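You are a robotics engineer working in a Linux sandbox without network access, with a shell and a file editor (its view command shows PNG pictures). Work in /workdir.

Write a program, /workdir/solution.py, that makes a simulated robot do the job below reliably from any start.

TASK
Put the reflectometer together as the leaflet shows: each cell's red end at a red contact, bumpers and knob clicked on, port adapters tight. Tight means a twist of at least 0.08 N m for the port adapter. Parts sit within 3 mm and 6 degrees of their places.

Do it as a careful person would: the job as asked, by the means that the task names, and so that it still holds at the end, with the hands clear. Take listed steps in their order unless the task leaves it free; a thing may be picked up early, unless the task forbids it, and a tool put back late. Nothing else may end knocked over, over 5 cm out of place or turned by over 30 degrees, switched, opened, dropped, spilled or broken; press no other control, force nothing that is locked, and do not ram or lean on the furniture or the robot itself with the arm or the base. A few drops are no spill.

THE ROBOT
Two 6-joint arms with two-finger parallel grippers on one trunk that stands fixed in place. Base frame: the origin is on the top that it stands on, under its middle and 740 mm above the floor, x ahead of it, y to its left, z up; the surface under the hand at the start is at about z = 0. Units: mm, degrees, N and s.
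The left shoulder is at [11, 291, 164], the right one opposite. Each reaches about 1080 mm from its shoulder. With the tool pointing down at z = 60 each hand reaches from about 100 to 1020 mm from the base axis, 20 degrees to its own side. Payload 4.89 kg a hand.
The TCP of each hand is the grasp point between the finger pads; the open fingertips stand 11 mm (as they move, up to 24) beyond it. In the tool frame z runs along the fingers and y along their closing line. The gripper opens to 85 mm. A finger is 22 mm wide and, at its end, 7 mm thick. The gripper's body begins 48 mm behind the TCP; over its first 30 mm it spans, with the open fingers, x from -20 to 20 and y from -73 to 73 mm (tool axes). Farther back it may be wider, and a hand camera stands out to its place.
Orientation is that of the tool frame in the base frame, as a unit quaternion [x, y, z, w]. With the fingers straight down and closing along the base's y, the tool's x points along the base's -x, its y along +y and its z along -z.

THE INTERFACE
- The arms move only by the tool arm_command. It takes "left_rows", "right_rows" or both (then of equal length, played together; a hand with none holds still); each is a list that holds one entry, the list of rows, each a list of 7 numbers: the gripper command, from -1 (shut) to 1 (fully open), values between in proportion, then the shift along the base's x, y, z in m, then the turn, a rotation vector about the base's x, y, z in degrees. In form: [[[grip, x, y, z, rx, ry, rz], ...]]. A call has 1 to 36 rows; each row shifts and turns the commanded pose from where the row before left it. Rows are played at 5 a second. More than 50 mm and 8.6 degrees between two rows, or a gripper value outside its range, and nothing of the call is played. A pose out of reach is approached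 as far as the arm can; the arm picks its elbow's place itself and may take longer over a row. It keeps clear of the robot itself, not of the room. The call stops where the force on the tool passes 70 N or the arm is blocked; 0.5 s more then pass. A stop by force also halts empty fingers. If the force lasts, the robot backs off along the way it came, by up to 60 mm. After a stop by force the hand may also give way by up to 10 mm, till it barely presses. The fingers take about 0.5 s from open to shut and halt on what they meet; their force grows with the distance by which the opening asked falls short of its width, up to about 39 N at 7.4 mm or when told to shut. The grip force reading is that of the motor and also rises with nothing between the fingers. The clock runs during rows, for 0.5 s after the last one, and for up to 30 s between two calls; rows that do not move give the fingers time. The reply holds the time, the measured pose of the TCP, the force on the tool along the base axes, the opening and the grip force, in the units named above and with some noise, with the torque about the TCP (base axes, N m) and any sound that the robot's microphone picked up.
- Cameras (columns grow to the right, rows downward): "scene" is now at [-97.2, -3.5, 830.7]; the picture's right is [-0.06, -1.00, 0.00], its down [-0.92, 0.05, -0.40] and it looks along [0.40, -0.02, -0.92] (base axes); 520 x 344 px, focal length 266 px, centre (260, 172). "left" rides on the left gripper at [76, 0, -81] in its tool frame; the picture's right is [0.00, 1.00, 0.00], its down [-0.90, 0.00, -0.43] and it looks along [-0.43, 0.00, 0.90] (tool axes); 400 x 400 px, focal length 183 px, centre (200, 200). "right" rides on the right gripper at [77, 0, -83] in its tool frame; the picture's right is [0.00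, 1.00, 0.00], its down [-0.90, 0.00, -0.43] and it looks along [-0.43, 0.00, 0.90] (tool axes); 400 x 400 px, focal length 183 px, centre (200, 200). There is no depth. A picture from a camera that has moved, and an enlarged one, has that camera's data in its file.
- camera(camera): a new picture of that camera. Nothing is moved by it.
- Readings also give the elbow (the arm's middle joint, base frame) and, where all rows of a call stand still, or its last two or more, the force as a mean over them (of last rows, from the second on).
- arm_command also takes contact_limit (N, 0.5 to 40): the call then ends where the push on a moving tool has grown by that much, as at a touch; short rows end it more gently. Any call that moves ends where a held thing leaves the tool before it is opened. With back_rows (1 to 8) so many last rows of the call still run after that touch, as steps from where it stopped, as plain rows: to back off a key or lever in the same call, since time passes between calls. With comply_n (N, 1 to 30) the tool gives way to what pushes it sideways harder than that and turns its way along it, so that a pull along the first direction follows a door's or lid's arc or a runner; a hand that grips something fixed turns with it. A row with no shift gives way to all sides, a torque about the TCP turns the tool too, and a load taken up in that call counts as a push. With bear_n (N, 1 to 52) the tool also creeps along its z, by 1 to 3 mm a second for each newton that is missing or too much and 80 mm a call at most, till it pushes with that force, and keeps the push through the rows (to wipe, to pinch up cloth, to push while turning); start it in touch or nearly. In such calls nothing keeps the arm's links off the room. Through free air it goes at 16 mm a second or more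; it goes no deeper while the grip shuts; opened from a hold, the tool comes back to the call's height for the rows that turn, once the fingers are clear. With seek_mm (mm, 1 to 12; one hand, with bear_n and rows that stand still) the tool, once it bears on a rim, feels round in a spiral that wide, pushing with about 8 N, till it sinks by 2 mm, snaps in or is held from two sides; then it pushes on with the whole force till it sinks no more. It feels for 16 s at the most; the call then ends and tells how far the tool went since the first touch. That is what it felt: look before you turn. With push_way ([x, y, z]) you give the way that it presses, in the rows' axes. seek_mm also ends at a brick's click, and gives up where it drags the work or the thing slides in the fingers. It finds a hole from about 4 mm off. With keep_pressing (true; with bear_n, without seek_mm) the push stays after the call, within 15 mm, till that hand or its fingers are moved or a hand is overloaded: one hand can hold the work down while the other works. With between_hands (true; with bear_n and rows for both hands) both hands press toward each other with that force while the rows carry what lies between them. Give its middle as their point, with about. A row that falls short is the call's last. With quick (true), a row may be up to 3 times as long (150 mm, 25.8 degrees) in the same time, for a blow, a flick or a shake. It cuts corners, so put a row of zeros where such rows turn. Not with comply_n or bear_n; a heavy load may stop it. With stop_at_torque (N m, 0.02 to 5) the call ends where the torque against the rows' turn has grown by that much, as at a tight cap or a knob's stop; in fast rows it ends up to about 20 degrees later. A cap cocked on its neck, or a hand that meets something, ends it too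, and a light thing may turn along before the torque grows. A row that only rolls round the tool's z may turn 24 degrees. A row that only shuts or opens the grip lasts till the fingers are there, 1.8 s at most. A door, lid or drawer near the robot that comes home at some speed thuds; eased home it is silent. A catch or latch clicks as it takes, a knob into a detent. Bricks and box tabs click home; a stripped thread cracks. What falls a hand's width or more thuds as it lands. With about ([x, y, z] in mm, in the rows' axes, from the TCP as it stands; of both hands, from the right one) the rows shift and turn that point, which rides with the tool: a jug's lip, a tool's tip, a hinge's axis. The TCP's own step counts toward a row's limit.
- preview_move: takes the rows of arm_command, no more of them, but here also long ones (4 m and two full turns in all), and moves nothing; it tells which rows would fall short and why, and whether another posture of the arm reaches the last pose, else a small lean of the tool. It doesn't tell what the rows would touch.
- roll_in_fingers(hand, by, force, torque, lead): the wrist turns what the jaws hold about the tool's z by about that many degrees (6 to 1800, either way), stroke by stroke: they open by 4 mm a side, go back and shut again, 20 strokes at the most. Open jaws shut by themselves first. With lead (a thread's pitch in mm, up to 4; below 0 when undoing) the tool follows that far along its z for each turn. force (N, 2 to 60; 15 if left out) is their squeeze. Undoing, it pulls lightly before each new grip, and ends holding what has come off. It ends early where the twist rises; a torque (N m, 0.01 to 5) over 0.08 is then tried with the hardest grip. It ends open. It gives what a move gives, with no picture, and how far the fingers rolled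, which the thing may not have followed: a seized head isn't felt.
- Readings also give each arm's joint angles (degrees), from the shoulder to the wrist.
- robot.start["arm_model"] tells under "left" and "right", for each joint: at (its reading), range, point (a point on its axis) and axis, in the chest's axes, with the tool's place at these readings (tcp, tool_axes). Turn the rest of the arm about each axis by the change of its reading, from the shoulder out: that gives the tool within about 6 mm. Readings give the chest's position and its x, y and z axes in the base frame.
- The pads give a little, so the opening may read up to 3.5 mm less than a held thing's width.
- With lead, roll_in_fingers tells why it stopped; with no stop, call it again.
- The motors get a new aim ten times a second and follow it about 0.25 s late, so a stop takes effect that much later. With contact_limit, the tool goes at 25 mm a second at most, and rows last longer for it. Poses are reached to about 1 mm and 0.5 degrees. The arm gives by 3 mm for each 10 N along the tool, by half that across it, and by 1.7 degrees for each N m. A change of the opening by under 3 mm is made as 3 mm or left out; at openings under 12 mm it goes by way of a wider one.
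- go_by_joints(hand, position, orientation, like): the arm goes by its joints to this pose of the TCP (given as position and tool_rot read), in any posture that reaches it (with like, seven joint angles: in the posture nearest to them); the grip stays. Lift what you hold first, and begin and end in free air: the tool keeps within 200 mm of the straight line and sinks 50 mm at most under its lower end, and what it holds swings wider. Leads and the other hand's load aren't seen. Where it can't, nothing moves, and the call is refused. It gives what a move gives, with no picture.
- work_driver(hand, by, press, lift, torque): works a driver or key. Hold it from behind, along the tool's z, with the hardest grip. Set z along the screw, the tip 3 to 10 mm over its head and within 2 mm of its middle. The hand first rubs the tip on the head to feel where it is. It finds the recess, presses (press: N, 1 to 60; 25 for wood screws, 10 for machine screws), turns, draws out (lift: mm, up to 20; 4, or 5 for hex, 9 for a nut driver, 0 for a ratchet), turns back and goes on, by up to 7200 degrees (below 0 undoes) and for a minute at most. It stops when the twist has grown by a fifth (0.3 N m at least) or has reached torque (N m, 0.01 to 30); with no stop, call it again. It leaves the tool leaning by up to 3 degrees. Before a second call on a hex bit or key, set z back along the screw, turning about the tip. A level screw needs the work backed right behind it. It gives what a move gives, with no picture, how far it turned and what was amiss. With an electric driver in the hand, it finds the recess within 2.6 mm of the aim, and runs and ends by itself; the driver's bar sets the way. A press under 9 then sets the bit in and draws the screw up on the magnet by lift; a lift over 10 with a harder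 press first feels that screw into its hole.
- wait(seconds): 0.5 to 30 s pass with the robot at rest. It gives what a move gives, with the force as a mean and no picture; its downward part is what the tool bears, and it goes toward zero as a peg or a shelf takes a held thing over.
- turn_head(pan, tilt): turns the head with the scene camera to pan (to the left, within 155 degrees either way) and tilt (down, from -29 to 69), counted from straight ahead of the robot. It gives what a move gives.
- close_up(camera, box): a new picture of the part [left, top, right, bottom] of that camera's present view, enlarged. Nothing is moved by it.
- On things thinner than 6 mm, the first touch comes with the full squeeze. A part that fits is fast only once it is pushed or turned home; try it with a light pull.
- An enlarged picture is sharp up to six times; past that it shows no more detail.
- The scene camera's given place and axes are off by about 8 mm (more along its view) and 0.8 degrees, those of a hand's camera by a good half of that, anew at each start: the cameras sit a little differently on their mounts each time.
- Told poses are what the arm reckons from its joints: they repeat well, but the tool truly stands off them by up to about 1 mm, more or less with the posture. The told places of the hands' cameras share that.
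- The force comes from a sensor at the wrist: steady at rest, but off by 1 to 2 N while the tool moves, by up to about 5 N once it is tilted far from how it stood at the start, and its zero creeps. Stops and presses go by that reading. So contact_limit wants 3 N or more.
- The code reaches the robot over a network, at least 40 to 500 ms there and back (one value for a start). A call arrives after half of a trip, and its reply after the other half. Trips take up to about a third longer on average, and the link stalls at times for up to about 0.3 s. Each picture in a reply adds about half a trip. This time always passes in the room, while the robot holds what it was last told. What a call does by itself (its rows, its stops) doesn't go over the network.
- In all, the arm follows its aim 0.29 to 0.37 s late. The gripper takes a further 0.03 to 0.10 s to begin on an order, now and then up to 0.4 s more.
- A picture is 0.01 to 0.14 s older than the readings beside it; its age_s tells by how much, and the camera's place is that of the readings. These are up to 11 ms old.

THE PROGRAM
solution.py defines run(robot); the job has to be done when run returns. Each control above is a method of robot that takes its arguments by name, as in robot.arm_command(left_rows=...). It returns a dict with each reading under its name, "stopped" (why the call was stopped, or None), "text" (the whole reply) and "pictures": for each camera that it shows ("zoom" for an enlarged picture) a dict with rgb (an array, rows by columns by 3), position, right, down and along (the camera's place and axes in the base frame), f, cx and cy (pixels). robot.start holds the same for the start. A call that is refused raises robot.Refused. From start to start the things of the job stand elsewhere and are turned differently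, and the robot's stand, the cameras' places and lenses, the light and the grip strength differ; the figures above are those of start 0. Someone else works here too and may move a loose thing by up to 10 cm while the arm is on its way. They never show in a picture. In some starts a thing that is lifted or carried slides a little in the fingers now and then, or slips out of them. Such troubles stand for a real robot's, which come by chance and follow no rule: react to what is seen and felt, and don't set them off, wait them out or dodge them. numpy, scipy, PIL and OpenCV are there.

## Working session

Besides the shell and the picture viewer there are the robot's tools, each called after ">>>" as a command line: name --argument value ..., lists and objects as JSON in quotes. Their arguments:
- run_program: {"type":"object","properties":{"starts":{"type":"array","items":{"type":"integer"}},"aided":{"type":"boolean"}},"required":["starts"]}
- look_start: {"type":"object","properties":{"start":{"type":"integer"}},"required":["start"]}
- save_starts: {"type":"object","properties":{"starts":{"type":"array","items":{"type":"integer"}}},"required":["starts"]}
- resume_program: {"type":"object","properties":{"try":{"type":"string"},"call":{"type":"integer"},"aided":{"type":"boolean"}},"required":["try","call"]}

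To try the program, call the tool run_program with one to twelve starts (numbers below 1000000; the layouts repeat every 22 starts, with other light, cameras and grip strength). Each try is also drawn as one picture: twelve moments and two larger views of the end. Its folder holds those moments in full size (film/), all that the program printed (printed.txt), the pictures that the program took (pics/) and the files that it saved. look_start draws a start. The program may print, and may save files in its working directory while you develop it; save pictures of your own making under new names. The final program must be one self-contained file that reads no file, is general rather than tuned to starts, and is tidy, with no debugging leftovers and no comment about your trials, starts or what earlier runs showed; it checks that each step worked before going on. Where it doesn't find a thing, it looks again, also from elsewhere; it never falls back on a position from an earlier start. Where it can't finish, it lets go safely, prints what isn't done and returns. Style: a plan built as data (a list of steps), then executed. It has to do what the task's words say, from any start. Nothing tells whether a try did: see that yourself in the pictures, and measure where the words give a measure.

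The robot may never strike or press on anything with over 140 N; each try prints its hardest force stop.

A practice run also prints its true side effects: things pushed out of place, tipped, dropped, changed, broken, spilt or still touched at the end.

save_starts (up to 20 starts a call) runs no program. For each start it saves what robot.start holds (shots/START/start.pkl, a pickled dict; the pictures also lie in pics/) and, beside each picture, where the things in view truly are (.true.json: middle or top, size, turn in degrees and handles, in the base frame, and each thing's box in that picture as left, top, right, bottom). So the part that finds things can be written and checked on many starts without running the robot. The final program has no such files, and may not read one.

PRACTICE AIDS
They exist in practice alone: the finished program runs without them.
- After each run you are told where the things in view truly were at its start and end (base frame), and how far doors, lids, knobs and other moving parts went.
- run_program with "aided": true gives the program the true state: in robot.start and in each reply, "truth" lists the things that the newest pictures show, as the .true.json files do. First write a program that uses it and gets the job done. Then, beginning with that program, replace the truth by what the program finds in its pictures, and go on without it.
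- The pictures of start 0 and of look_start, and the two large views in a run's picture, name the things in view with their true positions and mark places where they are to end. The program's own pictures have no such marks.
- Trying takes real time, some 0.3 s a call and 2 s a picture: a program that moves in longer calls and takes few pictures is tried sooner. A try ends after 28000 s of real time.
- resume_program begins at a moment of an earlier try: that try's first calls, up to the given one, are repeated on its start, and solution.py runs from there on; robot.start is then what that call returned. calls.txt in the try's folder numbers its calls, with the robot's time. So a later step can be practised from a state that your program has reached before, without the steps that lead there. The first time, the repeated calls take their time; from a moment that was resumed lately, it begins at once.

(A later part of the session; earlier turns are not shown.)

```bash
cd /workdir && cat src/30_vision.py src/40_survey.py
```

```text
# --------------------------------------------------------------------------- fitting models to pictures

def likeliest(options):
    """Sorts (something, merit, ...) options, the best first."""
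    return sorted(options, key=lambda option: -option[1])


def features(rgb):
    """Brightness and two colour opponents, scaled so that shading counts for less than hue."""
    r, g, b = np.moveaxis(np.asarray(rgb, np.float32), -1, 0)
    level = np.maximum(np.maximum(r, g), b) + 25
    return np.stack([0.5 * np.log(level), (r - g) / level, ((r + g) / 2 - b) / level], -1)


class View:
    """A picture with its camera's pose, corrected by the error of the camera's mount."""

    def __init__(self, picture, mount, gain=1.0):
        left, _, right = np.linalg.svd(np.column_stack([picture[k] for k in ("right", "down", "along")]))
        self.told = frame(left @ right, picture["position"])
        self.focal, self.centre = picture["f"], np.array([picture["cx"], picture["cy"]]) - 0.5
        self.robot, self.well_lit = [], True
        rgb = np.asarray(picture["rgb"], np.float32)
        glare = np.clip((rgb.min(2, keepdims=True) - 215) / 30, 0, 1)
        self.set_colours(rgb * np.float32(gain + glare * (np.max(gain) - gain)))
        self.set_mount(mount)

    def set_colours(self, rgb):
        self.rgb, self.size = rgb, np.array(rgb.shape[1::-1])
        self.traits = features(cv2.GaussianBlur(rgb, (0, 0), 0.8))

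    def set_mount(self, mount):
        self.pose = self.told @ mount
        self.eye = self.pose[:3, 3]

    def shrunk(self, factor):
        if factor < 1.2:
            return self
        small = copy.copy(self)
        small.set_colours(cv2.resize(self.rgb, None, fx=1 / factor, fy=1 / factor, interpolation=cv2.INTER_AREA))
        small.focal, small.centre = self.focal / factor, (self.centre + 0.5) / factor - 0.5
        return small

    def unshaded(self):
        flat = copy.copy(self)
        flat.set_colours(self.rgb * 130 / (self.rgb.max(2, keepdims=True) + 5))
        return flat

    def badly_lit(self, point, scale=3.5):
        """The view, at most so many pixels to the mm, for a thing whose edges may show with any contrast."""
        dim = copy.copy(self.shrunk(float(self.scale(point)) / scale))
        dim.well_lit = False
        return dim

    def unbounded(self):
        """The same camera with no edge to its picture and no robot in it, to count what could show."""
        wide = copy.copy(self)
        wide.centre, wide.size, wide.robot = self.centre + 1e4, self.size + 2e4, []
        return wide

    def project(self, points):
        local = (np.asarray(points, float) - self.eye) @ self.pose[:3, :3]
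        return local[..., :2] / np.maximum(local[..., 2:], 1.0) * self.focal + self.centre

    def scale(self, points):
        """Pixels for each mm at these points."""
        return self.focal / np.maximum((np.asarray(points, float) - self.eye) @ self.pose[:3, 2], 1.0)

    def rays(self, pixels):
        flat = (np.asarray(pixels, float) - self.centre) / self.focal
        return unit(np.concatenate([flat, np.ones_like(flat[..., :1])], -1)) @ self.pose[:3, :3].T

    def on_plane(self, pixels, z):
        rays = self.rays(pixels)
        return self.eye + rays * ((z - self.eye[2]) / np.minimum(rays[..., 2:], -1e-3))

    def inside(self, pixels, margin=0):
        return np.all((pixels >= margin) & (pixels <= self.size - 1 - margin), -1)


def sample(image, pixels):
    return cv2.remap(image, np.asarray(pixels, np.float32), None, cv2.INTER_LINEAR,
                     borderMode=cv2.BORDER_REPLICATE)


class Outline:
    """The edges of a posed model that a view should show, each with the contrast to be expected."""

    def __init__(self, view, solids, pose, others, palette=PAINT, most=1500):
        eye = carry(inv(pose), view.eye)
        points, tangents = (np.vstack(each) for each in zip(*(solid.edges(eye) for solid in solids)))
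        world = carry(pose, points)
        pixels, scale = view.project(world), view.scale(world)
        along = view.project(world + tangents @ pose[:3, :3].T) - pixels
        normals = unit(along[:, ::-1] * [1, -1])
        index = np.flatnonzero(view.inside(pixels, 4) & (norm(along, axis=1) > 0.25 * scale))
        aside = normals[index] * np.maximum(0.4 * scale[index], 0.8)[:, None]
        rays = view.rays(np.vstack([pixels[index] + aside, pixels[index] - aside]))
        depth, colour, owner, mirror = cast([(solids, pose), *others, *view.robot], view.eye, rays, palette)
        behind = depth.reshape(2, -1) - norm(world[index] - view.eye, axis=1)
        slack = 1.5 + 2.0 / scale[index]
        own = (owner.reshape(2, -1) == 0) & (abs(behind) < 2 * slack)
        free = own | (behind > -slack)
        sides = features(colour).reshape(2, -1, 3)
        contrast = sides[0] - sides[1]
        crease = own.all(0) & (norm(contrast[:, 1:], axis=1) < 0.2)
        rim = crease & (sides[..., 0].max(0) > 2.65)
        keep = own.any(0) & free.all(0) & (norm(contrast, axis=1) > 0.07)
        keep &= rim | ~(mirror.reshape(2, -1).any(0) & view.well_lit)
        keep &= np.cumsum(keep) % (keep.sum() // most + 1) == 0
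        self.view, self.index = view, index[keep]
        self.points, self.normals, self.scale = points[self.index], normals[self.index], scale[self.index]
        self.strength = np.minimum(norm(contrast, axis=1), np.where(~crease & view.well_lit, 0.45, 0.15))[keep]
        self.way = unit(contrast[keep]).astype(np.float32)

    def response(self, pixels, normals):
        """How much of the expected contrast shows at pixels (edges by trials by 2)."""
        def change_along(ways):
            return sample(self.view.traits, pixels + 1.5 * ways) - sample(self.view.traits, pixels - 1.5 * ways)

        change = change_along(normals)
        if not self.view.well_lit:
            sideways = change_along(normals[..., ::-1] * [1, -1])
            return (norm(change, axis=2) - norm(sideways, axis=2)) / self.strength[:, None]
        wanted = np.einsum("etc,ec->et", change, self.way)
        stray = np.sqrt(np.maximum(np.einsum("etc,etc->et", change, change) - wanted ** 2, 0))
        return (wanted - 0.4 * stray) / self.strength[:, None]

    def match(self, pose, reach):
        """The pixel at which each edge is found within reach (mm), and whether it is."""
        pixels = self.view.project(carry(pose, self.points))
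        span = np.maximum(reach * self.scale, 1.5)
        steps = np.arange(-math.ceil(2 * span.max()) - 3, math.ceil(2 * span.max()) + 4) / 2
        normals = self.normals[:, None]
        line = pixels[:, None] + steps[:, None] * normals
        response = self.response(line, normals)
        peak = (response >= np.roll(response, 1, 1)) & (response >= np.roll(response, -1, 1))
        away = abs(steps) / span[:, None]
        merit = np.where(peak & (away <= 1), np.minimum(response, 0.8) * (1 - 0.4 * away), 0)
        best, rows = merit.argmax(1), np.arange(len(pixels))
        found = (merit[rows, best] > 0) & (response[rows, best] > np.maximum(0.2, 0.025 / self.strength))
        slope = norm(sample(self.view.rgb, line + normals) - sample(self.view.rgb, line - normals), axis=-1)
        slope = slope * (abs(steps - steps[best][:, None]) <= 1.5)
        weight = np.maximum(slope - 0.6 * slope.max(1, keepdims=True), 0) + 1e-9
        return pixels + self.normals * (weight @ steps / weight.sum(1))[:, None], found

    def share_found(self, pose, reach):
        return self.strength @ self.match(pose, reach)[1] / self.strength.sum() if len(self.points) else 0.0


def likeliest_outline(view, solids, pose, others, reach):
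    outlines = [Outline(view, solids, pose, others, palette) for palette in palettes(solids)]
    return max(outlines, key=lambda each: each.share_found(pose, reach)) if outlines[1:] else outlines[0]


def steps_within(limit, stride):
    return np.arange(-int(limit / stride), int(limit / stride) + 1) * stride


def scan(view, solids, poses, shifts, others):
    """Of similar poses, each tried with all the shifts, the one where most edges show, and their share."""
    best = poses[len(poses) // 2], 0.0
    outlines = [Outline(view, solids, best[0], others, palette, 240) for palette in palettes(solids)]
    for outline, pose in itertools.product([each for each in outlines if len(each.points) >= 8], poses):
        pixels = view.project(carry(pose, outline.points)[:, None] + shifts)
        response = np.clip(outline.response(pixels, outline.normals[:, None]), -0.15, 0.7)
        share = outline.strength @ response / outline.strength.sum() / 0.7
        if share.max() > best[1]:
            best = shifted(pose, shifts[share.argmax()]), share.max()
    return best


def sweep(view, solids, pose, others, reach, swing=0.0, rise=0.0):
    """The pose within reach (mm), swing (degrees of yaw) and rise (mm) where most edges show, and their share."""
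    scale = float(view.scale(pose[:3, 3]))
    step = max(1.6 / scale, reach / 12)
    small, size = view.shrunk(step * scale / 1.6), max(norm(solid.points, axis=1).max() for solid in solids)
    toward = (view.eye - pose[:3, 3]) / max(view.eye[2] - pose[2, 3], 50)
    shifts = np.array([(x, y, 0) for x, y in itertools.product(steps_within(reach, step), repeat=2)
                       if math.hypot(x, y) <= reach + step / 2])
    lifts = steps_within(rise, 1.3 * step / size * max(view.eye[2] - pose[2, 3], 50))
    sectors = np.array_split(steps_within(swing, math.degrees(1.3 * step / size)), int(swing / 26) + 1)
    return likeliest(scan(small, solids, [frame(at(yaw=yaw) @ pose, pose[:3, 3] + lift * toward)
                                          for yaw in yaws for lift in lifts], shifts, others)
                     for yaws in sectors if len(yaws))[0]


def edge_equations(outline, pose, targets):
    """Distances (mm) from model edges to found ones, and their slopes by part pose and by mount."""
    view = outline.view
    world = carry(pose, outline.points)
    local = carry(inv(view.pose), world)
    misses = np.sum((targets - view.project(world)) * outline.normals, 1) / outline.scale
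    slope = np.c_[outline.normals, -np.sum(outline.normals * local[:, :2], 1) / local[:, 2]]
    own = slope @ view.pose[:3, :3].T @ pose[:3, :3]
    return misses, np.c_[own, np.radians(np.cross(outline.points, own)),
                         -slope, -np.radians(np.cross(local, slope))]


Fit = namedtuple("Fit", "pose support edges mount")
FLAT = (20, 20, 0, 0, 0, 20)


def fit(views, solids, pose, others=(), freedom=FLAT, reach=2.0, mount_freedom=(0,) * 6):
    """Fits a model to its edges in the views.

    The freedoms say how far (mm, degrees) the part's pose and the camera's mount may be off.
    The support is the share of the expected edges that show where the fitted model has them.
    """
    spread = np.array([*freedom, *mount_freedom], float)
    mount, moved = inv(views[0].told) @ views[0].pose, np.zeros(12)
    support, edges = 0.0, 0
    for searches in ((reach, 0.6 * reach), (0.4 * reach, 0.6)):
        outlines = [likeliest_outline(view, solids, pose, others, searches[0]) for view in views]
        outlines = [o for o in outlines if len(o.points)]
        edges = sum(len(o.points) for o in outlines)
        if edges < 8:
            return Fit(pose, 0.0, edges, mount)
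        strength = np.concatenate([o.strength for o in outlines])
        grain = np.concatenate([np.maximum(0.7 / o.scale, 0.25) for o in outlines])
        for search in searches:
            targets, found = zip(*(o.match(pose, search) for o in outlines))
            found = np.concatenate(found)
            for _ in range(4):
                parts = [edge_equations(o, pose, t) for o, t in zip(outlines, targets)]
                misses, slopes = (np.concatenate(each) for each in zip(*parts))
                limit = np.maximum(grain, 0.4 * search)
                weight = found * strength / (1 + (misses / limit) ** 2) ** 2 / grain ** 2
                slopes = slopes * spread
                step = np.linalg.solve(slopes.T @ (slopes * weight[:, None]) + np.eye(12),
                                       slopes.T @ (weight * misses) - moved)
                moved += step
                step *= spread
                pose = nudged(pose, step[:6])
                if any(mount_freedom):
                    mount = mount @ frame(spin(step[9:]), step[6:9])
                    for view in views:
                        view.set_mount(mount)
        support = float(strength @ (found & (abs(misses) < 1.6 * grain)) / strength.sum())
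    return Fit(pose, support, edges, mount)


def likeness(view, solids, pose, others):
    """The share of a posed model's visible surface that has the hue which the model gives it."""
    pixels = view.project(carry(pose, np.vstack([solid.points for solid in solids])))
    grid = np.stack(np.meshgrid(*np.linspace(pixels.min(0), pixels.max(0), 22).T), -1).reshape(-1, 2)
    grid = grid[view.inside(grid)]
    shares = [0.0]
    for palette in palettes(solids):
        _, colour, owner, mirror = cast([(solids, pose), *others, *view.robot], view.eye, view.rays(grid), palette)
        own = (owner == 0) & ~mirror
        if own.sum() >= 20:
            seen, due = sample(view.traits, grid[None, own])[0, :, 1:], features(colour[own])[:, 1:]
            shares.append(np.mean(norm(seen - due, axis=1) < 0.16 + np.minimum(0.7 * norm(due, axis=1), 0.3)))
    return float(max(shares))
# --------------------------------------------------------------------------- finding things

WORK_AREA = np.array([[-70, -680], [730, 680]])
BEFORE_LEAFLET = np.array([[-560, -545], [150, 545]])
HUES = {"red": (-18, 9, 0.5), "orange": (9, 31, 0.5), "yellow": (31, 68, 0.28), "green": (90, 165, 0.25),
        "teal": (172, 208, 0.38), "blue": (212, 250, 0.5)}


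@dataclass(eq=False)
class Thing:
    kind: Kind
    pose: np.ndarray
    seen_close: bool = False
    tries: int = 0

    @property
    def body(self):
        return self.kind.solids, self.pose

    @property
    def cloud(self):
        return carry(self.pose, self.kind.cloud)

    @property
    def askew(self):
        return self.kind.righted or tilt_of(self.pose) > 4

    def level(self, eye):
        """Takes a thing that was seen to lie nearly level, or nearly on the bench, to do just that."""
        middle = UP * self.kind.size[2] / 2
        if tilt_of(self.pose) < (1.5 if self.kind.large else 4):
            self.pose = at(*carry(self.pose, middle) - middle, yaw_of(self.pose))
            if self.pose[2, 3] < 2.5:
                sight = eye - self.pose[:3, 3]
                self.pose = shifted(self.pose, -sight * self.pose[2, 3] / sight[2])


def white_balance(view):
    """The gains that give the bench its nominal colour in a view that shows much of it."""
    grid = np.stack(np.meshgrid(*np.linspace([0, 0], view.size - 1, 70).T), -1).reshape(-1, 2)
    ground = view.on_plane(grid, 0)
    colours = sample(view.rgb, grid[None, (abs(ground[:, 0] - 280) < 220) & (abs(ground[:, 1]) < 450)])[0] + 1
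    colours = colours[np.ptp(colours, axis=1) < 0.35 * colours.max(1)]
    low, high = np.percentile(colours[:, 1], [55, 80])
    return np.array(PAINT["table"]) / np.median(colours[(colours[:, 1] >= low) & (colours[:, 1] <= high)], axis=0)


class Chart:
    """A view redrawn as from straight above, a pixel to the mm, and the coloured patches in it."""

    def __init__(self, view, area, z=12.0):
        self.view, self.corner, self.z, self.known = view, np.array(area[0], int), z, {}
        x, y = np.meshgrid(*(np.arange(int(a), int(b)) for a, b in zip(*area)))
        self.points = np.stack([x, y, np.full(x.shape, z)], -1)
        pixels = view.project(self.points)
        self.valid = view.inside(pixels)
        self.rgb = cv2.GaussianBlur(sample(view.rgb, pixels), (0, 0), 0.7)
        self.hue, self.saturation, self.value = cv2.split(cv2.cvtColor(self.rgb, cv2.COLOR_RGB2HSV))

    def masks(self, tint):
        if tint in HUES:
            low, high, least = HUES[tint]
            return [((self.hue - low) % 360 < high - low) & (self.saturation > least) & (self.value > 45)]
        grey = self.saturation < 0.3
        if tint == "warm":
            return [grey & (cv2.blur(self.rgb[..., 0] - self.rgb[..., 2], (5, 5)) > -0.025 * self.value)]
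        if tint == "bright":
            return [grey & (self.value > level) for level in (165, 195)]
        ground = cv2.medianBlur(np.clip(self.value / 1.5, 0, 255).astype(np.uint8), 61) * 1.5 + 1
        ratio = self.value / ground
        return [grey & (ratio > 1.3), (ratio > 1.15) | (ratio < 0.7), grey & ((ratio > 1.08) | (ratio < 0.8))]

    def patches_in(self, mask, trim):
        """The middle, yaw, length and width of each patch of a mask, without what is thinner than trim."""
        mask = cv2.morphologyEx((mask & self.valid).astype(np.uint8), cv2.MORPH_CLOSE, np.ones((3, 3)))
        mask = cv2.morphologyEx(mask, cv2.MORPH_OPEN, np.ones((trim, trim)))
        for contour in cv2.findContours(mask, cv2.RETR_LIST, cv2.CHAIN_APPROX_SIMPLE)[0]:
            middle, sides, yaw = cv2.minAreaRect(contour)
            if min(sides) >= 5 and cv2.contourArea(contour, True) <= 0:
                yield np.r_[self.corner + middle, self.z], yaw + 90 * (sides[1] > sides[0]), max(sides), min(sides)

    def patches(self, tint):
        if tint not in self.known:
            self.known[tint] = [each for mask in self.masks(tint) for trim in (1, 5)
                                for each in self.patches_in(mask, trim)]
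        return self.known[tint]

    def strangers(self, part, things):
        """The middles of the patches of a part's tint that no known thing accounts for, the likeliest first."""
        view, points = self.view, self.points[::2, ::2]
        rays = unit(points - view.eye).reshape(-1, 3)
        _, colour, owner, _ = cast([thing.body for thing in things] + view.robot, view.eye, rays)
        change = features(self.rgb[::2, ::2]).reshape(-1, 3) - features(colour)
        for index in np.unique(owner):
            change[owner == index, 0] -= np.clip(np.median(change[owner == index, 0]), -0.6, 0.15)
        change[change[:, 0] < 0, 0] *= 0.4
        change[owner >= len(things)] = 0
        strange = cv2.resize(norm(change, axis=1).reshape(points.shape[:2]), self.valid.shape[::-1])
        tinted = np.any([mask for tint in part.tint.split() for mask in self.masks(tint)], axis=0)
        found, strength = [], np.minimum(cv2.blur(strange, (9, 9)), 0.4)
        for middle, _, long, wide in self.patches_in(tinted & (strange > 0.13), 6):
            mismatch = abs(math.log(long * wide / part.size[0] / part.size[1]))
            if mismatch < 2 and long < 2.4 * part.radius + 25:
                found.append((middle, sample(strength, [[middle[:2] - self.corner]])[0, 0] - mismatch / 8))
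        return [middle for middle, _ in likeliest(found)]

    def guesses(self, kind):
        """Rough poses of what might be things of a kind, each with how far off (mm, degrees) it may be."""
        guesses = []
        for middle, yaw, long, wide in itertools.chain(*map(self.patches, kind.tint.split())):
            if (0.6 * kind.size[0] < long < 1.15 * kind.size[0] + 22 and 0.4 * kind.size[1] < wide < kind.size[1] + 26
                    and all(norm(middle[:2] - pose[:2, 3]) > 5 for pose, _, _ in guesses)):
                swing = kind.period and (90 if long < 1.35 * wide else min(600 / kind.radius, 25))
                guesses += [(at(*middle[:2], 0, yaw + turn), 10 + kind.radius / 8, swing)
                            for turn in (0, 180)[:1 + (kind.period == 360)]]
        return guesses


def confirm(view, kind, pose, others, loose_height=False):
    """Fits a resting thing to a view from a pose close by; gives its pose and how well it is borne out."""
    tilt = 6 if kind is BOARD else 3 * (kind is CELL and loose_height)
    freedom = kind.freedom((20, 20, 10 * loose_height), (tilt, tilt, 20))
    if kind.large:
        pose = fit([view.shrunk(2)], kind.solids, pose, others, freedom, 6).pose
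    result = fit([view], kind.solids, pose, others, freedom)
    seen = min(1.0, 2.5 * result.edges / max(len(Outline(view.unbounded(), kind.solids, result.pose, ()).points), 1))
    return result.pose, seen * result.support * min(1.0, likeness(view, kind.solids, result.pose, others) / 0.7)


def find_leaflet(chart):
    """The leaflet on its easel, told from the bench by its warmer hue."""
    view, best = chart.view.shrunk(4).unshaded(), (None, 0.3)
    for middle, _, long, wide in chart.patches("warm"):
        if long > 330 and wide > 60:
            pose, _ = sweep(view, LEAFLET.solids, at(middle[0] - wide / 2, middle[1]), (), 100, 12)
            best = max(best, sweep(view, LEAFLET.solids, pose, (), 15, 3), key=lambda each: each[1])
    return best[0]


def find_shell(chart, kind):
    """The back shell with what has been fitted to it, from two of its posts that lie diagonally apart."""
    posts = []
    for middle, _, long, _ in chart.patches("orange"):
        if 12 < long < 60 and all(norm(middle - other) > 8 for other in posts):
            posts.append(middle)
    view, slant, found = chart.view, math.degrees(math.atan2(*POSTS[0][::-1])), []
    for a, b in itertools.combinations((view.on_plane(view.project(post), 22) for post in posts), 2):
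        if abs(norm(b - a) / norm(POSTS[0]) - 2) < 0.15:
            for turn in (slant, -slant, 180 + slant, 180 - slant):
                pose = at(*(a + b)[:2] / 2, 0, math.degrees(math.atan2(*(b - a)[1::-1])) + turn)
                found.append(sweep(view.shrunk(2), kind.solids, pose, (), 12, 3))
    found = [confirm(view, kind, sweep(view, kind.solids, pose, (), 6, 2, 25)[0], (), True)
             for pose, _ in sorted(found, key=lambda each: -each[1])[:4]]
    return max([(None, 0.5), *found], key=lambda each: each[1])[0]


def find_loose(chart, kind, things):
    """The things of a kind that a chart shows besides the known things, the likeliest first."""
    view, others, trials = chart.view, [thing.body for thing in things], []
    for pose, reach, swing in chart.guesses(kind):
        ray = unit(pose[:3, 3] + UP * chart.z - view.eye)
        owner = cast(others + view.robot, view.eye, ray[None])[2][0]
        under = things[owner].kind if 0 <= owner < len(things) else None
        if owner < 0 or under in (TRAY, STAND) and kind.tint in HUES or kind.radius > 60 and under in LOOSE:
            floor = 14 if kind is BOARD else 5 * (under in (TRAY, STAND))
            trials.append(sweep(view, kind.solids, shifted(pose, ray * floor / ray[2]), others, reach, swing))
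    trials = [confirm(view, kind, pose, others, kind.large)
              for pose, share in sorted(trials, key=lambda each: -each[1])[:2 * kind.count + 4] if share > 0.15]
    found = []
    for pose, merit in sorted(trials, key=lambda each: -each[1]):
        note("  candidate", kind.name, pose[:3, 3], yaw_of(pose), merit)  #DEV
        if merit > 0.5 and all(norm((thing.pose - pose)[:2, 3]) > 0.8 * kind.size[1] for thing in found):
            found.append(Thing(kind, pose))
    return found



def right_way_up(view, thing):
    """A thing's kind, or the kind that it is when turned over, by the print on a box's top or the bore in a foot."""
    part, (long, _, high) = thing.kind.part, thing.kind.size
    if thing.kind.twin is None:
        return thing.kind
    grid = np.stack(np.meshgrid(steps_within(0.27 * long, 0.4), steps_within(5.6, 0.4), high), -1)[:, :, 0]
    level = sample(view.traits, view.project(carry(thing.pose, grid)))[..., 0]
    darkness = np.percentile(cv2.morphologyEx(level, cv2.MORPH_BLACKHAT, np.ones((25, 25))), 93)
    note("mark", thing.kind.name, darkness)  #DEV
    return part if (darkness > 0.08) == bool(part.period) else part.twin


def find_fallen(views, part, point, others):
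    """A part that may lie anyhow and on anything at a point, from a view from above and one from aside."""
    top, trials = views[0], [(None, 0.5)]
    coarse, fine = ([view.badly_lit(point, scale) for view in views] for scale in (1, 2))
    for kind in part.lies:
        freedom = kind.freedom((8, 8, 8), (10, 10, 10))
        tilts = {tuple(kind.turns * (x, y, 0) * (10 if part.large else 25)) for x in (0, 1, -1) for y in (0, 1, -1)}
        seeds = likeliest(sweep(view, kind.solids, at(*point[:2], z, yaw), (), 18 + part.radius / 3, kind.period and 45)
                          for view in (top, fine[0]) for z in (0, 25) for yaw in range(0, kind.period or 1, 90))
        leaning = likeliest(sweep(fine[0], kind.solids, seed @ kind.tilted(tilt), (), 8, kind.period and 8)
                            for seed, _ in seeds[:4] for tilt in sorted(tilts))
        starts = [frame(pose, top.on_plane(top.project(pose[:3, 3]), z))
                  for pose, _ in leaning[:4] + seeds[:2] for z in range(0, 60, 10)]
        for rough in likeliest(fit(coarse, kind.solids, start, (), freedom, 5) for start in starts)[:3]:
            pose, support, _, _ = fit(fine, kind.solids, rough.pose, (), freedom)
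            if carry(pose, kind.cloud)[:, 2].min() > -5:
                clear = len(Outline(fine[0], kind.solids, shifted(pose, UP * 2), others).points)
                clear /= max(len(Outline(fine[0].unbounded(), kind.solids, pose, ()).points), 1)
                merit = support * min(1.0, likeness(top, kind.solids, pose, others) / 0.7) * min(1.0, clear / 0.6)
                note("  fallen?", part.lies.index(kind), pose, support, clear, merit)  #DEV
                trials.append((Thing(kind, pose, True), merit))
    return likeliest(trials)[0][0]
```

```bash
cd /workdir && cat src/50_arm.py
```

```text
# --------------------------------------------------------------------------- the arms

UPPER_ARM, FOREARM, SIDESTEP, WRIST_LINK, TOOL_LENGTH = 425, 392, 134, 100, 242
DOWN = frame(np.diag([-1.0, 1.0, -1.0]))
HEAD_POST = np.array([[0, 0, 0, 55], *([5 - z / 9, 0, z, 27] for z in range(40, 600, 25))], float)


class Setback(Exception):
    """Something did not go as planned, and the step has to be taken up again."""


class Lost(Setback):
    """A part has left the fingers or the place where it lay; it was last known to be near a point."""

    def __init__(self, message, point):
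        super().__init__(message)
        self.point = point


def tip_reach(opening):
    """How far the fingertips stand beyond the TCP."""
    return math.sqrt(57 ** 2 - (opening / 2 - 6) ** 2) - 33


def hand_boxes(opening):
    """The hand in its tool frame: pads, fingers, knuckles and links on both sides, then body, camera and wrist."""
    half, tip = opening / 2, tip_reach(opening)
    side = np.array([[(-11, half, tip - 37), (11, half + 7.3, tip)],
                     [(-8, half + 7, tip - 12), (8, half + 10.3, tip - 4)],
                     [(-8, half + 7, tip - 37), (8, half + 13.3, tip - 12)],
                     [(-19, half + 1, tip - 62), (19, half + 28, tip - 36)],
                     [(-19, 0, -90), (19, max(61, half + 31), -48)]])
    middle = [[(-38, -43, -142), (38, 43, -70)], [(38, -24, -125), (98, 24, -84)], [(-45, -45, -300), (45, 45, -140)]]
    return np.concatenate([side, np.sort(side * [1, -1, 1], axis=1), middle])


def hand_solids(opening):
    return [box(*(low + high)[:2] / 2, *(high - low)[:2] + 1, low[2], high[2] + 0.8, "finger")
            for low, high in hand_boxes(opening + 1)[:-3]]


def between(start, end, share):
    return frame(spin(share * spin_of(end @ inv(start))) @ start[:3, :3], start[:3, 3] + share * (end - start)[:3, 3])


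class Arm:
    """One arm with its gripper and camera, what it was last told and what it holds."""

    def __init__(self, rig, name):
        self.rig, self.name, self.side = rig, name, 1 if name == "right" else -1
        self.shoulder = np.add(rig.state["arm_model"][name]["point"][0], rig.state["chest position"])
        self.aim, self.grip = self.pose, 1.0
        self.mount, self.gain, self.calibrated = np.eye(4), None, False
        self.held, self.hold, self.width = None, None, 0.0
        picture = rig.state["pictures"].get(name) or rig.call("camera", camera=name)["pictures"][name]
        self.lens = View(picture, self.mount)
        self.camera = inv(self.pose) @ self.lens.told
        self.rest = self.pose_at([-160 * self.side, 430, 300, 0, 0, 0])
        self.resting_limbs = self.limbs(self.rest)

    @property
    def pose(self):
        return frame(Rotation.from_quat(self.reading("tool_rot")).as_matrix(), self.reading("position"))

    @property
    def load(self):
        return Thing(self.held, self.pose @ self.hold, True)

    def reading(self, what):
        return self.rig.state[f"{self.name}_{what}"]

    def posture(self, tool):
        """A tool pose as the arm's heading, its reach, the height, the wrist's roll and the tool's slant."""
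        x, y, _ = tool[:3, 3] - TOOL_LENGTH * tool[:3, 2] - self.shoulder
        reach = math.sqrt(max(x * x + y * y - SIDESTEP ** 2, 0))
        heading = wrap(math.degrees(math.atan2(y, x) - self.side * math.atan2(SIDESTEP, reach)))
        axes = at(yaw=-heading)[:3, :3] @ tool[:3, :3]
        link = unit(np.array([-axes[2, 2], 0, axes[0, 2]]))
        roll = math.degrees(math.atan2(-link @ axes[:, 1], -link @ axes[:, 0]))
        return np.array([heading, reach, tool[2, 3], roll, *axes[:2, 2]])

    def pose_at(self, posture):
        heading, reach, height, roll, x, y = posture
        along = np.array([x, y, -math.sqrt(1 - x * x - y * y)])
        back = unit(np.array([along[2], 0, -along[0]]))
        tool = frame(np.column_stack([back, np.cross(along, back), along]),
                     (reach + TOOL_LENGTH * x, self.side * SIDESTEP + TOOL_LENGTH * y, height))
        return at(*self.shoulder[:2], 0, heading) @ tool @ at(yaw=-roll)

    def limbs(self, tool):
        """Balls (x, y, z, radius) that fill the arm from its foot to its wrist, or None if out of reach."""
        heading, reach, _, roll, x, _ = self.posture(tool)
        link, level = unit(np.array([-tool[2, 2], x])), self.shoulder[2]
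        out, up = np.array([reach, tool[2, 3] - TOOL_LENGTH * tool[2, 2] - level]) - WRIST_LINK * link
        span = math.hypot(out, up)
        if not 157 < span < 805 or reach < 60 or abs(roll) > 171 or tool[2, 2] > -0.45:
            return None
        angle = math.atan2(up, out) + math.acos((span ** 2 + UPPER_ARM ** 2 - FOREARM ** 2) / (2 * span * UPPER_ARM))
        ahead, above = UPPER_ARM * math.cos(angle), level + UPPER_ARM * math.sin(angle)
        joints = np.array([[0, 0, 0, 76], [0, 0, 70, 60], [0, 0, level, 60], [0, 138, level, 62],
                           [ahead, 138, above, 58], [ahead, 7, above, 55], [out, 7, level + up, 42]], float)
        balls = np.vstack([np.linspace(a, b, int(norm(b - a) / 35) + 2) for a, b in zip(joints, joints[1:])])
        return np.c_[carry(at(*self.shoulder[:2], 0, heading), balls[:, :3] * [1, self.side, 1]), balls[:, 3]]

    def swing(self, start, end):
        """The way between two poses that turns the arm about its foot, as a function of the share gone."""
        a, b = self.posture(start), self.posture(end)
        return lambda share: self.pose_at(a + share * (b - a))

    def rows(self, poses, start):
        return [[self.grip, *((b - a)[:3, 3] / 1000).tolist(), *spin_of(b @ inv(a)).tolist()]
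                for a, b in zip([start, *poses], poses)]

    def play(self, poses, **options):
        """Leads the tool through poses, one to a row; tells whether it got to the last."""
        for first in range(0, len(poses), 36):
            rows = self.rows(poses[first:first + 36], self.aim)
            stopped = self.rig.call("arm_command", **{self.name + "_rows": [rows]}, **options)["stopped"]
            self.aim = poses[first + len(rows) - 1]
            if stopped or norm((self.aim - self.pose)[:3, 3]) > 25:
                self.aim, stopped = self.pose, stopped or "it fell behind"
            if self.held and ("left the tool" in (stopped or "") or self.reading("opening") < 0.4 * self.width):
                kind, self.held = self.held, None
                raise Lost(f"the {kind.name} slipped out of the fingers", self.pose[:3, 3])
            if stopped:
                return False
        return True

    def path(self, start, end, pace, first=5):
        """Poses, one to a row, that gather speed and slow down again between two poses."""
        near = norm((end - start)[:3, 3]) < 100 and norm(spin_of(end @ inv(start))) < 10
        way = functools.partial(between, start, end) if near else self.swing(start, end)
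        rows = np.array(self.rows([way(i / 12) for i in range(1, 13)], start))
        length = 12.6 * max(1000 * norm(rows[:, 1:4], axis=1).max(), 5.5 * norm(rows[:, 4:], axis=1).max())
        for count in itertools.count(1):
            speed = np.minimum(12 * np.minimum(np.arange(count), np.arange(count)[::-1]) + first, pace)
            if speed.sum() >= length:
                return [way(share) for share in np.cumsum(speed) / speed.sum()]

    def go(self, *goals, pace=45.0):
        """Moves through free air by way of the goals."""
        for _ in range(3):
            poses = [pose for ends in zip([self.aim, *goals], goals) for pose in self.path(*ends, pace)]
            if not self.play(poses + poses[-1:]):
                break
            miss = inv(self.aim) @ self.pose
            if norm(miss[:3, 3]) < 2.5 and norm(spin_of(miss)) < 1.5:
                self.aim = between(self.aim, self.pose, 0.2)
                return
            self.aim, goals = self.pose, goals[-1:]
        raise Setback(f"the {self.name} arm did not get where it was sent")

    def creep(self, goal, pace, limit):
        """Moves straight toward a pose until the push on the tool grows by limit; tells whether it got there."""
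        count = max(1, math.ceil(norm((goal - self.aim)[:3, 3]) / pace))
        poses = [between(self.aim, goal, (i + 1) / count) for i in range(count)]
        if self.play(poses, contact_limit=limit) and norm((goal - self.pose)[:3, 3]) < 4:
            return True
        self.aim = self.pose
        return False

    def yielding(self, tool, **arguments):
        """Makes a call in which the arm goes its own way, and reckons where that has left its aim."""
        reply = self.rig.call(tool, **arguments)
        self.aim = shifted(self.pose, -0.35 * UP * max(0, self.reading("wrist_force")[2]))
        return reply

    def bear(self, force, rows=3, **options):
        """Presses straight down."""
        return self.yielding("arm_command", **{self.name + "_rows": [self.rows([self.aim] * rows, self.aim)]},
                             bear_n=force, push_way=[0, 0, -1], **options)

    def can_go(self, *goals):
        """Asks the robot whether it could pass through the goals without meeting itself."""
        poses = []
        for start, end in zip([self.aim, *goals], goals):
            change = abs(self.posture(end) - self.posture(start))
            count = 1 + int(max(change[0] / 22, change[3] / 70))
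            poses += [self.swing(start, end)((i + 1) / count) for i in range(count)]
        try:
            return "fall short" not in self.rig.robot.preview_move(
                **{self.name + "_rows": [self.rows(poses[:36], self.aim)]})["text"]
        except self.rig.robot.Refused:
            return True

    def set_opening(self, opening):
        """Sets the opening that the fingers take during the next move."""
        self.grip = float(np.clip(opening / 42.5 - 1, -1, 1))

    def jaws(self, opening):
        self.set_opening(opening)
        self.play([self.aim])
        return self.reading("opening")

    def look(self, points=None, margin=0.0):
        """A picture from the hand's camera, enlarged to the points and a margin (mm) round them."""
        if points is None:
            picture = self.rig.call("camera", camera=self.name)["pictures"][self.name]
        else:
            lens = self.lens
            lens.told = self.pose @ self.camera
            lens.set_mount(self.mount)
            pixels, spare = lens.project(points), margin * lens.scale(points)[:, None]
            low, high = np.maximum((pixels - spare).min(0), 0), np.minimum((pixels + spare).max(0), lens.size)
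            side = int(np.clip(max(high - low), lens.size[0] / 6 + 1, lens.size[0] * 0.8))
            left, top = (int(v) for v in np.clip((low + high - side) / 2, 0, lens.size - side))
            picture = self.rig.call("close_up", camera=self.name,
                                    box=[left, top, left + side, top + side])["pictures"]["zoom"]
        if self.gain is None:
            self.gain = white_balance(View(picture, self.mount))
        view = View(picture, self.mount, self.gain)
        view.robot = [(hand_solids(self.reading("opening")), self.pose)]
        record(self, picture, view)  #DEV
        return view


class Rig:
    """The robot with its latest readings, its two arms and the camera on its head."""

    def __init__(self, robot):
        self.robot, self.state = robot, dict(robot.start)
        self.arms = [Arm(self, "right"), Arm(self, "left")]
        self.mount = np.eye(4)

    def call(self, tool, **arguments):
        try:
            reply = getattr(self.robot, tool)(**arguments)
        except self.robot.Refused as refusal:
            raise Setback(f"{tool} was refused: {refusal}") from refusal
        self.state.update(reply)
        return reply

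    def other(self, arm):
        return self.arms[arm is self.arms[0]]

    def overview(self, zoom=4):
        """The bench as the head sees it, pieced together from enlarged pictures."""
        whole = self.call("camera", camera="scene")["pictures"]["scene"]
        plain, rgb = View(whole, self.mount), cv2.resize(np.float32(whole["rgb"]), None, fx=zoom, fy=zoom)
        tile = plain.size // zoom
        far, near = plain.project([[640, 0, 0], [-40, 0, 0]])[:, 1]
        for top in np.linspace(far, near - tile[1], math.ceil((near - far) / tile[1] - 0.15)):
            middle = plain.on_plane([plain.centre[0], top + tile[1] / 2], 0)[0]
            first, last = plain.project([[middle, 620, 0], [middle, -620, 0]])[:, 0]
            count = math.ceil((last - first) / tile[0])
            for left in np.linspace(first, last - tile[0], count):
                x, y = (int(v) for v in np.clip([left, top], 0, plain.size - tile))
                part = self.call("close_up", camera="scene",
                                 box=[x, y, x + int(tile[0]), y + int(tile[1])])["pictures"]["zoom"]
                exposure = plain.rgb[y:y + tile[1], x:x + tile[0]].mean() / np.mean(part["rgb"])
                k = zoom * whole["f"] / part["f"]
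                warp = [[k, 0, zoom * whole["cx"] - 0.5 - k * (part["cx"] - 0.5)],
                        [0, k, zoom * whole["cy"] - 0.5 - k * (part["cy"] - 0.5)]]
                cv2.warpAffine(np.float32(part["rgb"] * exposure), np.array(warp), rgb.shape[1::-1], rgb,
                               borderMode=cv2.BORDER_TRANSPARENT)
        picture = dict(whole, rgb=rgb, **{key: zoom * whole[key] for key in ("f", "cx", "cy")})
        record(None, picture, None)  #DEV
        return View(picture, self.mount, white_balance(plain))
```

```bash
cd /workdir && cat src/55_planner.py
```

```text
# --------------------------------------------------------------------------- what is where

class Bench:
    """What is known to lie where: the leaflet, the loose things and the work with the parts fitted to it."""

    def __init__(self, arms):
        self.arms, self.leaflet, self.work, self.loose = arms, None, None, []
        self.fitted = [Thing(BACK, np.eye(4))]

    @property
    def things(self):
        return [thing for thing in (self.leaflet, self.work, *self.loose) if thing]

    @property
    def ceiling(self):
        """A height that clears everything but the leaflet."""
        return max([44] + [thing.cloud[:, 2].max() for thing in self.things if thing is not self.leaflet]) + 14

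    def bodies(self, but=None):
        return [thing.body for thing in self.things if thing is not but]

    def obstacles(self, but=None, above=-np.inf):
        points = np.vstack([np.empty((0, 3))] + [thing.cloud for thing in self.things if thing is not but])
        return points[points[:, 2] > above]

    def near(self, pose, kind, but=None):
        """The points of things that a hand working at a part in this pose could meet."""
        points = self.obstacles(but, pose[2, 3] - 25)
        return points[norm(points[:, :2] - pose[:2, 3], axis=1) < kind.radius + 50 + 2 * points[:, 2]]

    def missing(self, part):
        kinds = [thing.kind for thing in self.fitted + self.loose] + [arm.held for arm in self.arms if arm.held]
        return part.count - sum(kind.part is part for kind in kinds)

    def seat_of(self, step):
        return self.work.pose @ next(part.pose for part in self.fitted if part.kind is step.base) @ step.seat

    def seats_of(self, step):
        """A step's seat in each of the turns that leave its part looking the same."""
        return [self.seat_of(step) @ at(yaw=yaw) for yaw in range(0, 360, step.kind.period or 15)]

    def misfit(self, step, pose):
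        """How far a pose is from a step's seat: sideways (mm), upward (mm) and in angle (degrees)."""
        off = inv(self.seat_of(step)) @ pose
        turn = abs(wrap(yaw_of(off), step.kind.period)) if step.kind.period else 0
        return norm(off[:2, 3]), off[2, 3], max(turn, tilt_of(off))

    def is_at_seat(self, step, thing):
        aside, up, angle = self.misfit(step, thing.pose)
        return thing.kind is step.kind and aside < 5 and up < step.rest + 2.5 and angle < 4

    def fit(self, step, thing):
        """Makes a loose thing that sits in a step's seat a part of the work."""
        seat = self.seat_of(step)
        if thing.kind.large:
            off = inv(seat) @ thing.pose
            seat = seat @ at(*np.clip(off[:2, 3], -1.2, 1.2), 0, np.clip(yaw_of(off), -0.7, 0.7))
        self.loose.remove(thing)
        self.fitted.append(Thing(thing.kind, inv(self.work.pose) @ seat))
        self.work.kind = Kind("work", [solid.moved(part.pose) for part in self.fitted for solid in part.kind.solids],
                              "orange", 360)


# --------------------------------------------------------------------------- planning moves

# A way to take a thing: by which arm and grip, the tool's pose in the thing's frame, the kind that is then
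# carried and its pose in the tool, whether it can go straight to its seat, and the cost.
Pick = namedtuple("Pick", "arm grip grasp kind hold direct cost")
FOOT_ROOM = 112


def grasp_pose(kind, grip, turn, lean=0, low=False):
    """The tool's pose in a part's frame. A leaning tool leans away from its camera, the pads upright."""
    sine = math.sin(math.radians(lean))
    offset, floor = min(6.0, 15 * sine), max(1.8, grip.z / 2) if low and not kind.large else grip.z
    tips = at(grip.x, grip.y, floor + (11 - offset) * sine, grip.yaw + turn)
    return tips @ frame(spin([0, lean, 0])) @ DOWN @ at(offset, 0, -tip_reach(grip.width))


def grasps(thing, grip, lean, direct):
    """The tool's poses in a thing's frame, each with the kind that is then carried and its pose in the tool.

    The direct way with a tipped part is a leaning grasp that can be swung over to right it.
    """
    kind = thing.kind
    if kind.righted and direct:
        (righted, tipping), sine, cosine = kind.righted, math.sin(math.radians(lean)), math.cos(math.radians(lean))
        tips = at(yaw=grip.yaw) @ at(1 + 11 * cosine - righted.size[2] / 2, 0, 1.8 + 11 * sine)
        pose = tips @ frame(spin([0, lean, 0])) @ DOWN @ at(z=-tip_reach(grip.width), yaw=180 * (lean < 45))
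        turns = range(0, 360, kind.period or 15) if lean > 30 and grip is kind.grips[0] else ()
        return [(at(yaw=turn) @ pose, righted, inv(pose) @ tipping) for turn in turns]
    if direct and lean > 35 * bool(kind.period):
        return []
    poses = [grasp_pose(kind, grip, turn, lean, not direct and tilt_of(thing.pose) < 4)
             for turn in range(0, 360, 180 if kind.period else 15)]
    return [(pose, kind, inv(pose)) for pose in poses]


def cheapest(options):
    """Of (cost, ...) options those that are possible, the cheapest first."""
    return sorted((option for option in options if option[0] < np.inf), key=lambda option: option[0])


class Planner:
    """Chooses poses and ways that keep a hand clear of things and of the robot, and travels those ways."""

    def __init__(self, rig, bench):
        self.rig, self.bench, self.failures = rig, bench, []

    # ---- keeping clear

    def room(self, arm, tool):
        """How far the hand and its load are from the robot itself; far below 0 if the pose is out of reach."""
        limbs, other = arm.limbs(tool), self.rig.other(arm)
        if limbs is None:
            return -1000.0
        balls, leaflet = np.vstack([HEAD_POST, other.resting_limbs]), self.bench.leaflet
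        apart = (norm(limbs[:, None, :3] - balls[:, :3], axis=2) - limbs[:, 3:] - balls[:, 3]).min()
        if leaflet:
            apart = min(apart, gap(LEAFLET_FACE, leaflet.pose @ LEAFLET_SLOPE, limbs[:, :3], limbs[:, 3]) - 15)
        balls = np.vstack([balls, limbs[:-4]])
        load = gap(arm.held.bounds, tool @ arm.hold, balls[:, :3], balls[:, 3]) + 15 if arm.held else np.inf
        return min(apart, load, gap(hand_boxes(60), tool, balls[:, :3], balls[:, 3]))

    def strain(self, arm, tool, opening, points, slack=2.0):
        """The cost of working at a pose: 0 with room all round, infinite where the hand surely does not fit."""
        boxes = hand_boxes(opening)
        room = self.room(arm, tool) if (boxes * tool[2, :3]).min(1).sum(1).min() + tool[2, 3] > 0 else 0
        clear = gap(boxes, tool, points) if room > 5 else -np.inf
        if clear < -slack:
            return np.inf
        failed = sum(arm is by and norm((tool - tried)[:3, 3]) < 25
                     and norm(spin_of(tool @ inv(tried)) * [3, 3, 1]) < 28 for by, tried in self.failures)
        stretch = max(0, norm(tool[:2, 3] - arm.shoulder[:2]) - 600)
        return max(0, 32 - room) / 2 + max(0, 10 - clear) ** 2 / 8 + 20 * (clear < 0) + 25 * failed + stretch / 20

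    def effort(self, arm, tool):
        return abs(arm.posture(tool) - arm.posture(arm.aim)) @ [0.02, 0, 0, 0.006, 0, 0]

    def backed_off(self, tool):
        """The tool drawn back along its fingers until they are above everything."""
        return tool @ at(z=min(0, (self.bench.ceiling + 26 - tool[2, 3]) / tool[2, 2]))

    def hover(self, tool, kind, hold):
        """The tool raised until the part in it is above everything else."""
        return shifted(tool, UP * max(0, self.bench.ceiling - carry(tool @ hold, kind.cloud)[:, 2].min()))

    def way_out(self, arm):
        """The poses that take a hand up from among things, its load first drawn away from the arms' feet."""
        if not arm.held:
            poses = [self.backed_off(arm.aim)]
            return poses if poses[0][2, 3] > arm.aim[2, 3] + 3 else []
        if self.hover(arm.aim, arm.held, arm.hold)[2, 3] < arm.aim[2, 3] + 5:
            return []
        poses = []
        for foot in (each.shoulder for each in self.rig.arms):
            spokes = (carry(arm.aim @ arm.hold, arm.held.cloud) - foot) * [1, 1, 0]
            spoke = spokes[norm(spokes, axis=1).argmin()]
            if norm(spoke) < FOOT_ROOM:
                poses = [shifted(arm.aim, UP * 10), shifted(arm.aim, UP * 12 + FOOT_ROOM * unit(spoke) - spoke)]
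        last = [arm.aim, *poses][-1]
        straight = self.hover(last, arm.held, arm.hold)
        slanted = self.hover(self.backed_off(shifted(last, UP * 18)), arm.held, arm.hold)
        if min(self.clearance(arm, slanted), 10) > self.clearance(arm, straight) + 2:
            return [*poses, shifted(last, UP * 18), slanted]
        return [*poses, straight]

    def clearance(self, arm, tool, points=None):
        """How far, up to 20 mm, the hand and its load are from everything high enough to be met on the way."""
        points = self.bench.obstacles(above=30) if points is None else points
        points = points[norm(points[:, :2] - tool[:2, 3], axis=1) < 240]
        load = gap(arm.held.bounds, tool @ arm.hold, points) + 6 if arm.held else np.inf
        return min(self.room(arm, tool) - 5, load, gap(hand_boxes(60), tool, points), 20)

    def is_free(self, arm, poses):
        """Whether a way through poses keeps its distance, or at least gains it from either end."""
        points, tools = self.bench.obstacles(above=30), poses[:1]
        for ends in zip(poses, poses[1:]):
            tools += arm.path(*ends, 40, 40)
        first, last = (self.clearance(arm, tool, points) for tool in (tools[0], tools[-1]))
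        return all(self.clearance(arm, tools[i], points) >= min(first + i - 4, last + len(tools) - i - 5, 14)
                   for i in sorted(range(len(tools)), key=lambda index: index % 5))

    def route(self, arm, start, goal):
        """The poses to pass on a short way between two poses that keeps clear of everything."""
        ends, options = np.array([arm.posture(start), arm.posture(goal)]), [(0, [])]
        for lift, reach, roll in itertools.product((0, 50, 120, 260), (None, 520, 440, 380, 320), ((0, 1), (0, 0), (1, 1))):
            vias = ends + [0, 0, lift, 0, 0, 0]
            vias[:, 1], vias[:, 2], vias[:, 3] = reach or vias[:, 1], np.minimum(vias[:, 2], 340), ends[roll, 3]
            legs = np.diff([ends[0], *vias, ends[1]], axis=0) * [8, 1, 1, 4, 0, 0]
            options.append((norm(legs, axis=1).sum(), [arm.pose_at(posture) for posture in vias]))
        for _, vias in cheapest(options):
            if self.is_free(arm, [start, *vias, goal]):
                return [*vias, goal]
        raise Setback(f"the {arm.name} arm has no free way")

    def way(self, arm, goal):
        first = self.way_out(arm)
        return [*first, *self.route(arm, [arm.aim, *first][-1], goal)]

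    def travel(self, arm, goal):
        """Takes a hand from wherever it is to a pose in free air, the other arm out of its way."""
        self.park(self.rig.other(arm))
        if norm((arm.aim - goal)[:3, 3]) > 2 or norm(spin_of(goal @ inv(arm.aim))) > 1:
            arm.go(*self.way(arm, goal))

    def park(self, arm):
        if norm((arm.aim - arm.rest)[:3, 3]) > 20:
            high = shifted(arm.aim, UP * max(0, 330 - arm.aim[2, 3]))
            arm.go(*(self.way(arm, arm.rest) if self.bench.leaflet else [high, *self.route(arm, high, arm.rest)]))

    def allows(self, arm, *poses):
        """Whether the robot agrees that an arm can go through poses; if not, the last is shunned from now on."""
        self.park(self.rig.other(arm))
        with contextlib.suppress(Setback):
            if arm.can_go(*self.way(arm, poses[0]), *poses[1:]):
                return True
        note("not allowed", arm.name, poses[-1])  #DEV
        self.failures.append((arm, poses[-1]))
        return False

    # ---- choosing poses

    def easiest(self, tools, opening, points):
        """The arm and the one of these tool poses with which work is easiest."""
        options = [(self.strain(arm, tool, opening, points) + self.strain(arm, self.backed_off(tool), opening, ())
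                    + self.effort(arm, tool), arm, tool) for arm in self.rig.arms if not arm.held for tool in tools]
        for _, arm, tool in cheapest(options)[:12]:
            if self.allows(arm, self.backed_off(tool), tool):
                return arm, tool
        raise Setback("neither hand can get there")

    def deliveries(self, arm, thing, hold, width, places):
        """The costs and poses of those places that an arm can bring a thing to, the best first."""
        kind, points, options = thing.kind, self.bench.near(places[0], thing.kind, thing), []
        for place in places:
            tool = place @ inv(hold)
            cost = self.strain(arm, tool, width + 4, points)
            if cost < np.inf:
                cost += self.strain(arm, self.hover(tool, kind, hold), width, ())
            options.append((cost + (self.effort(arm, tool) if arm.held else abs(arm.posture(tool)[3]) / 150), place))
        return cheapest(options)

    def picks(self, thing, step, detour, leans=(0, 15, 25, 35, 45, 55)):
        """The ways to take a thing, the best first. The detour is the cost of setting it down on the way."""
        kind, points, picks = thing.kind, self.bench.near(thing.pose, thing.kind, thing), []
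        seats, slack = self.bench.seats_of(step), 2 if thing.seen_close else 8
        for lean, direct in itertools.product(leans, (True, False)):
            toll = 0 if direct and kind.righted else lean / 3 + 10 * bool(lean) + (0 if direct else detour)
            if min([999, *(pick.cost for pick in picks)]) < toll:
                continue
            for arm, grip in itertools.product(self.rig.arms, kind.grips):
                onward, to_seat = None, direct and not kind.righted
                for grasp, carried, hold in grasps(thing, grip, lean, direct):
                    tool = thing.pose @ grasp
                    cost = self.strain(arm, tool, grip.width + 8, points, slack)
                    if cost == np.inf:
                        continue
                    if onward is None or kind.period:
                        onward = self.deliveries(arm, thing, hold, grip.width, seats) if to_seat else [(0,)]
                    cost += self.strain(arm, self.backed_off(tool), grip.width + 8, points[points[:, 2] > 40], slack)
                    if onward and cost < np.inf:
                        cost += max(0, onward[0][0] - 12) + onward[0][0] / 4 + toll + grip.cost + self.effort(arm, tool)
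                        picks.append(Pick(arm, grip, grasp, carried, hold, to_seat, cost))
        return sorted(picks, key=lambda pick: pick.cost)

    def lookout(self, arm, tool, thing):
        """A pose near a tool pose at a thing from which the camera sees that as nearly from above as it can."""
        above, points = self.backed_off(tool), self.bench.obstacles(above=40)
        lifted = shifted(above, UP * max(0, thing.kind.radius - 60))
        across = (thing.pose - lifted @ arm.camera)[:3, 3] * [1, 1, 0]
        across += lifted[:3, 0] * [1, 1, 0] * max(0, thing.kind.radius - 40) * 0.8
        for share in (0.9, 0.6, 0.3):
            tool = shifted(lifted, share * across)
            if self.room(arm, tool) > 32 and gap(hand_boxes(70), tool, points) > 10:
                return tool
        return above

    def clearing(self, arm, step):
        """The costs and poses of free places where an arm can set its load down to be taken again."""
        kind, held, points = arm.held, arm.load.pose, self.bench.obstacles()[::3]
        low, spots, options = points[points[:, 2] < 150, :2], [], []
        for spot in itertools.product(range(130, 470, 20), range(-400, 401, 20)):
            feet = min(norm(spot - each.shoulder[:2]) for each in self.rig.arms)
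            if feet > 280 and norm(spot) > 190 and norm(spot - arm.shoulder[:2]) < 680:
                free = norm(low - spot, axis=1).min() - kind.size[1] / 2
                spots.append((max(0, 60 - free) + norm(held[:2, 3] - spot) / 40 + abs(spot[1]) / 60, spot))
        chosen = []
        for cost, spot in sorted(spots):
            if len(chosen) < 16 and all(norm(np.subtract(spot, other)) > 30 for other in chosen):
                chosen.append(spot)
                close, turns = points[norm(points[:, :2] - spot, axis=1) < 260], []
                for turn in range(-180, 180, 20):
                    place = at(*spot, 0, turn)
                    free = min(gap(kind.bounds, place, close), 35)
                    strain = self.strain(arm, place @ inv(arm.hold), arm.width + 10, close) if free > 6 else np.inf
                    turns.append((cost / 2 + strain + norm(spin_of(place @ inv(held))) / 60 + (35 - free) / 2, place))
                options += cheapest(turns)[:13 if kind.righted else 4:3]
        weighed = []
        for cost, place in cheapest(options):
            if all(cost < best for best, _ in weighed):
                onward = self.picks(Thing(kind, place, True), step, np.inf, (35, 55) if kind.righted else (0,))
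                weighed.append((cost + (max(0, onward[0].cost - 8) if onward else 60), place))
        return cheapest(weighed)
```

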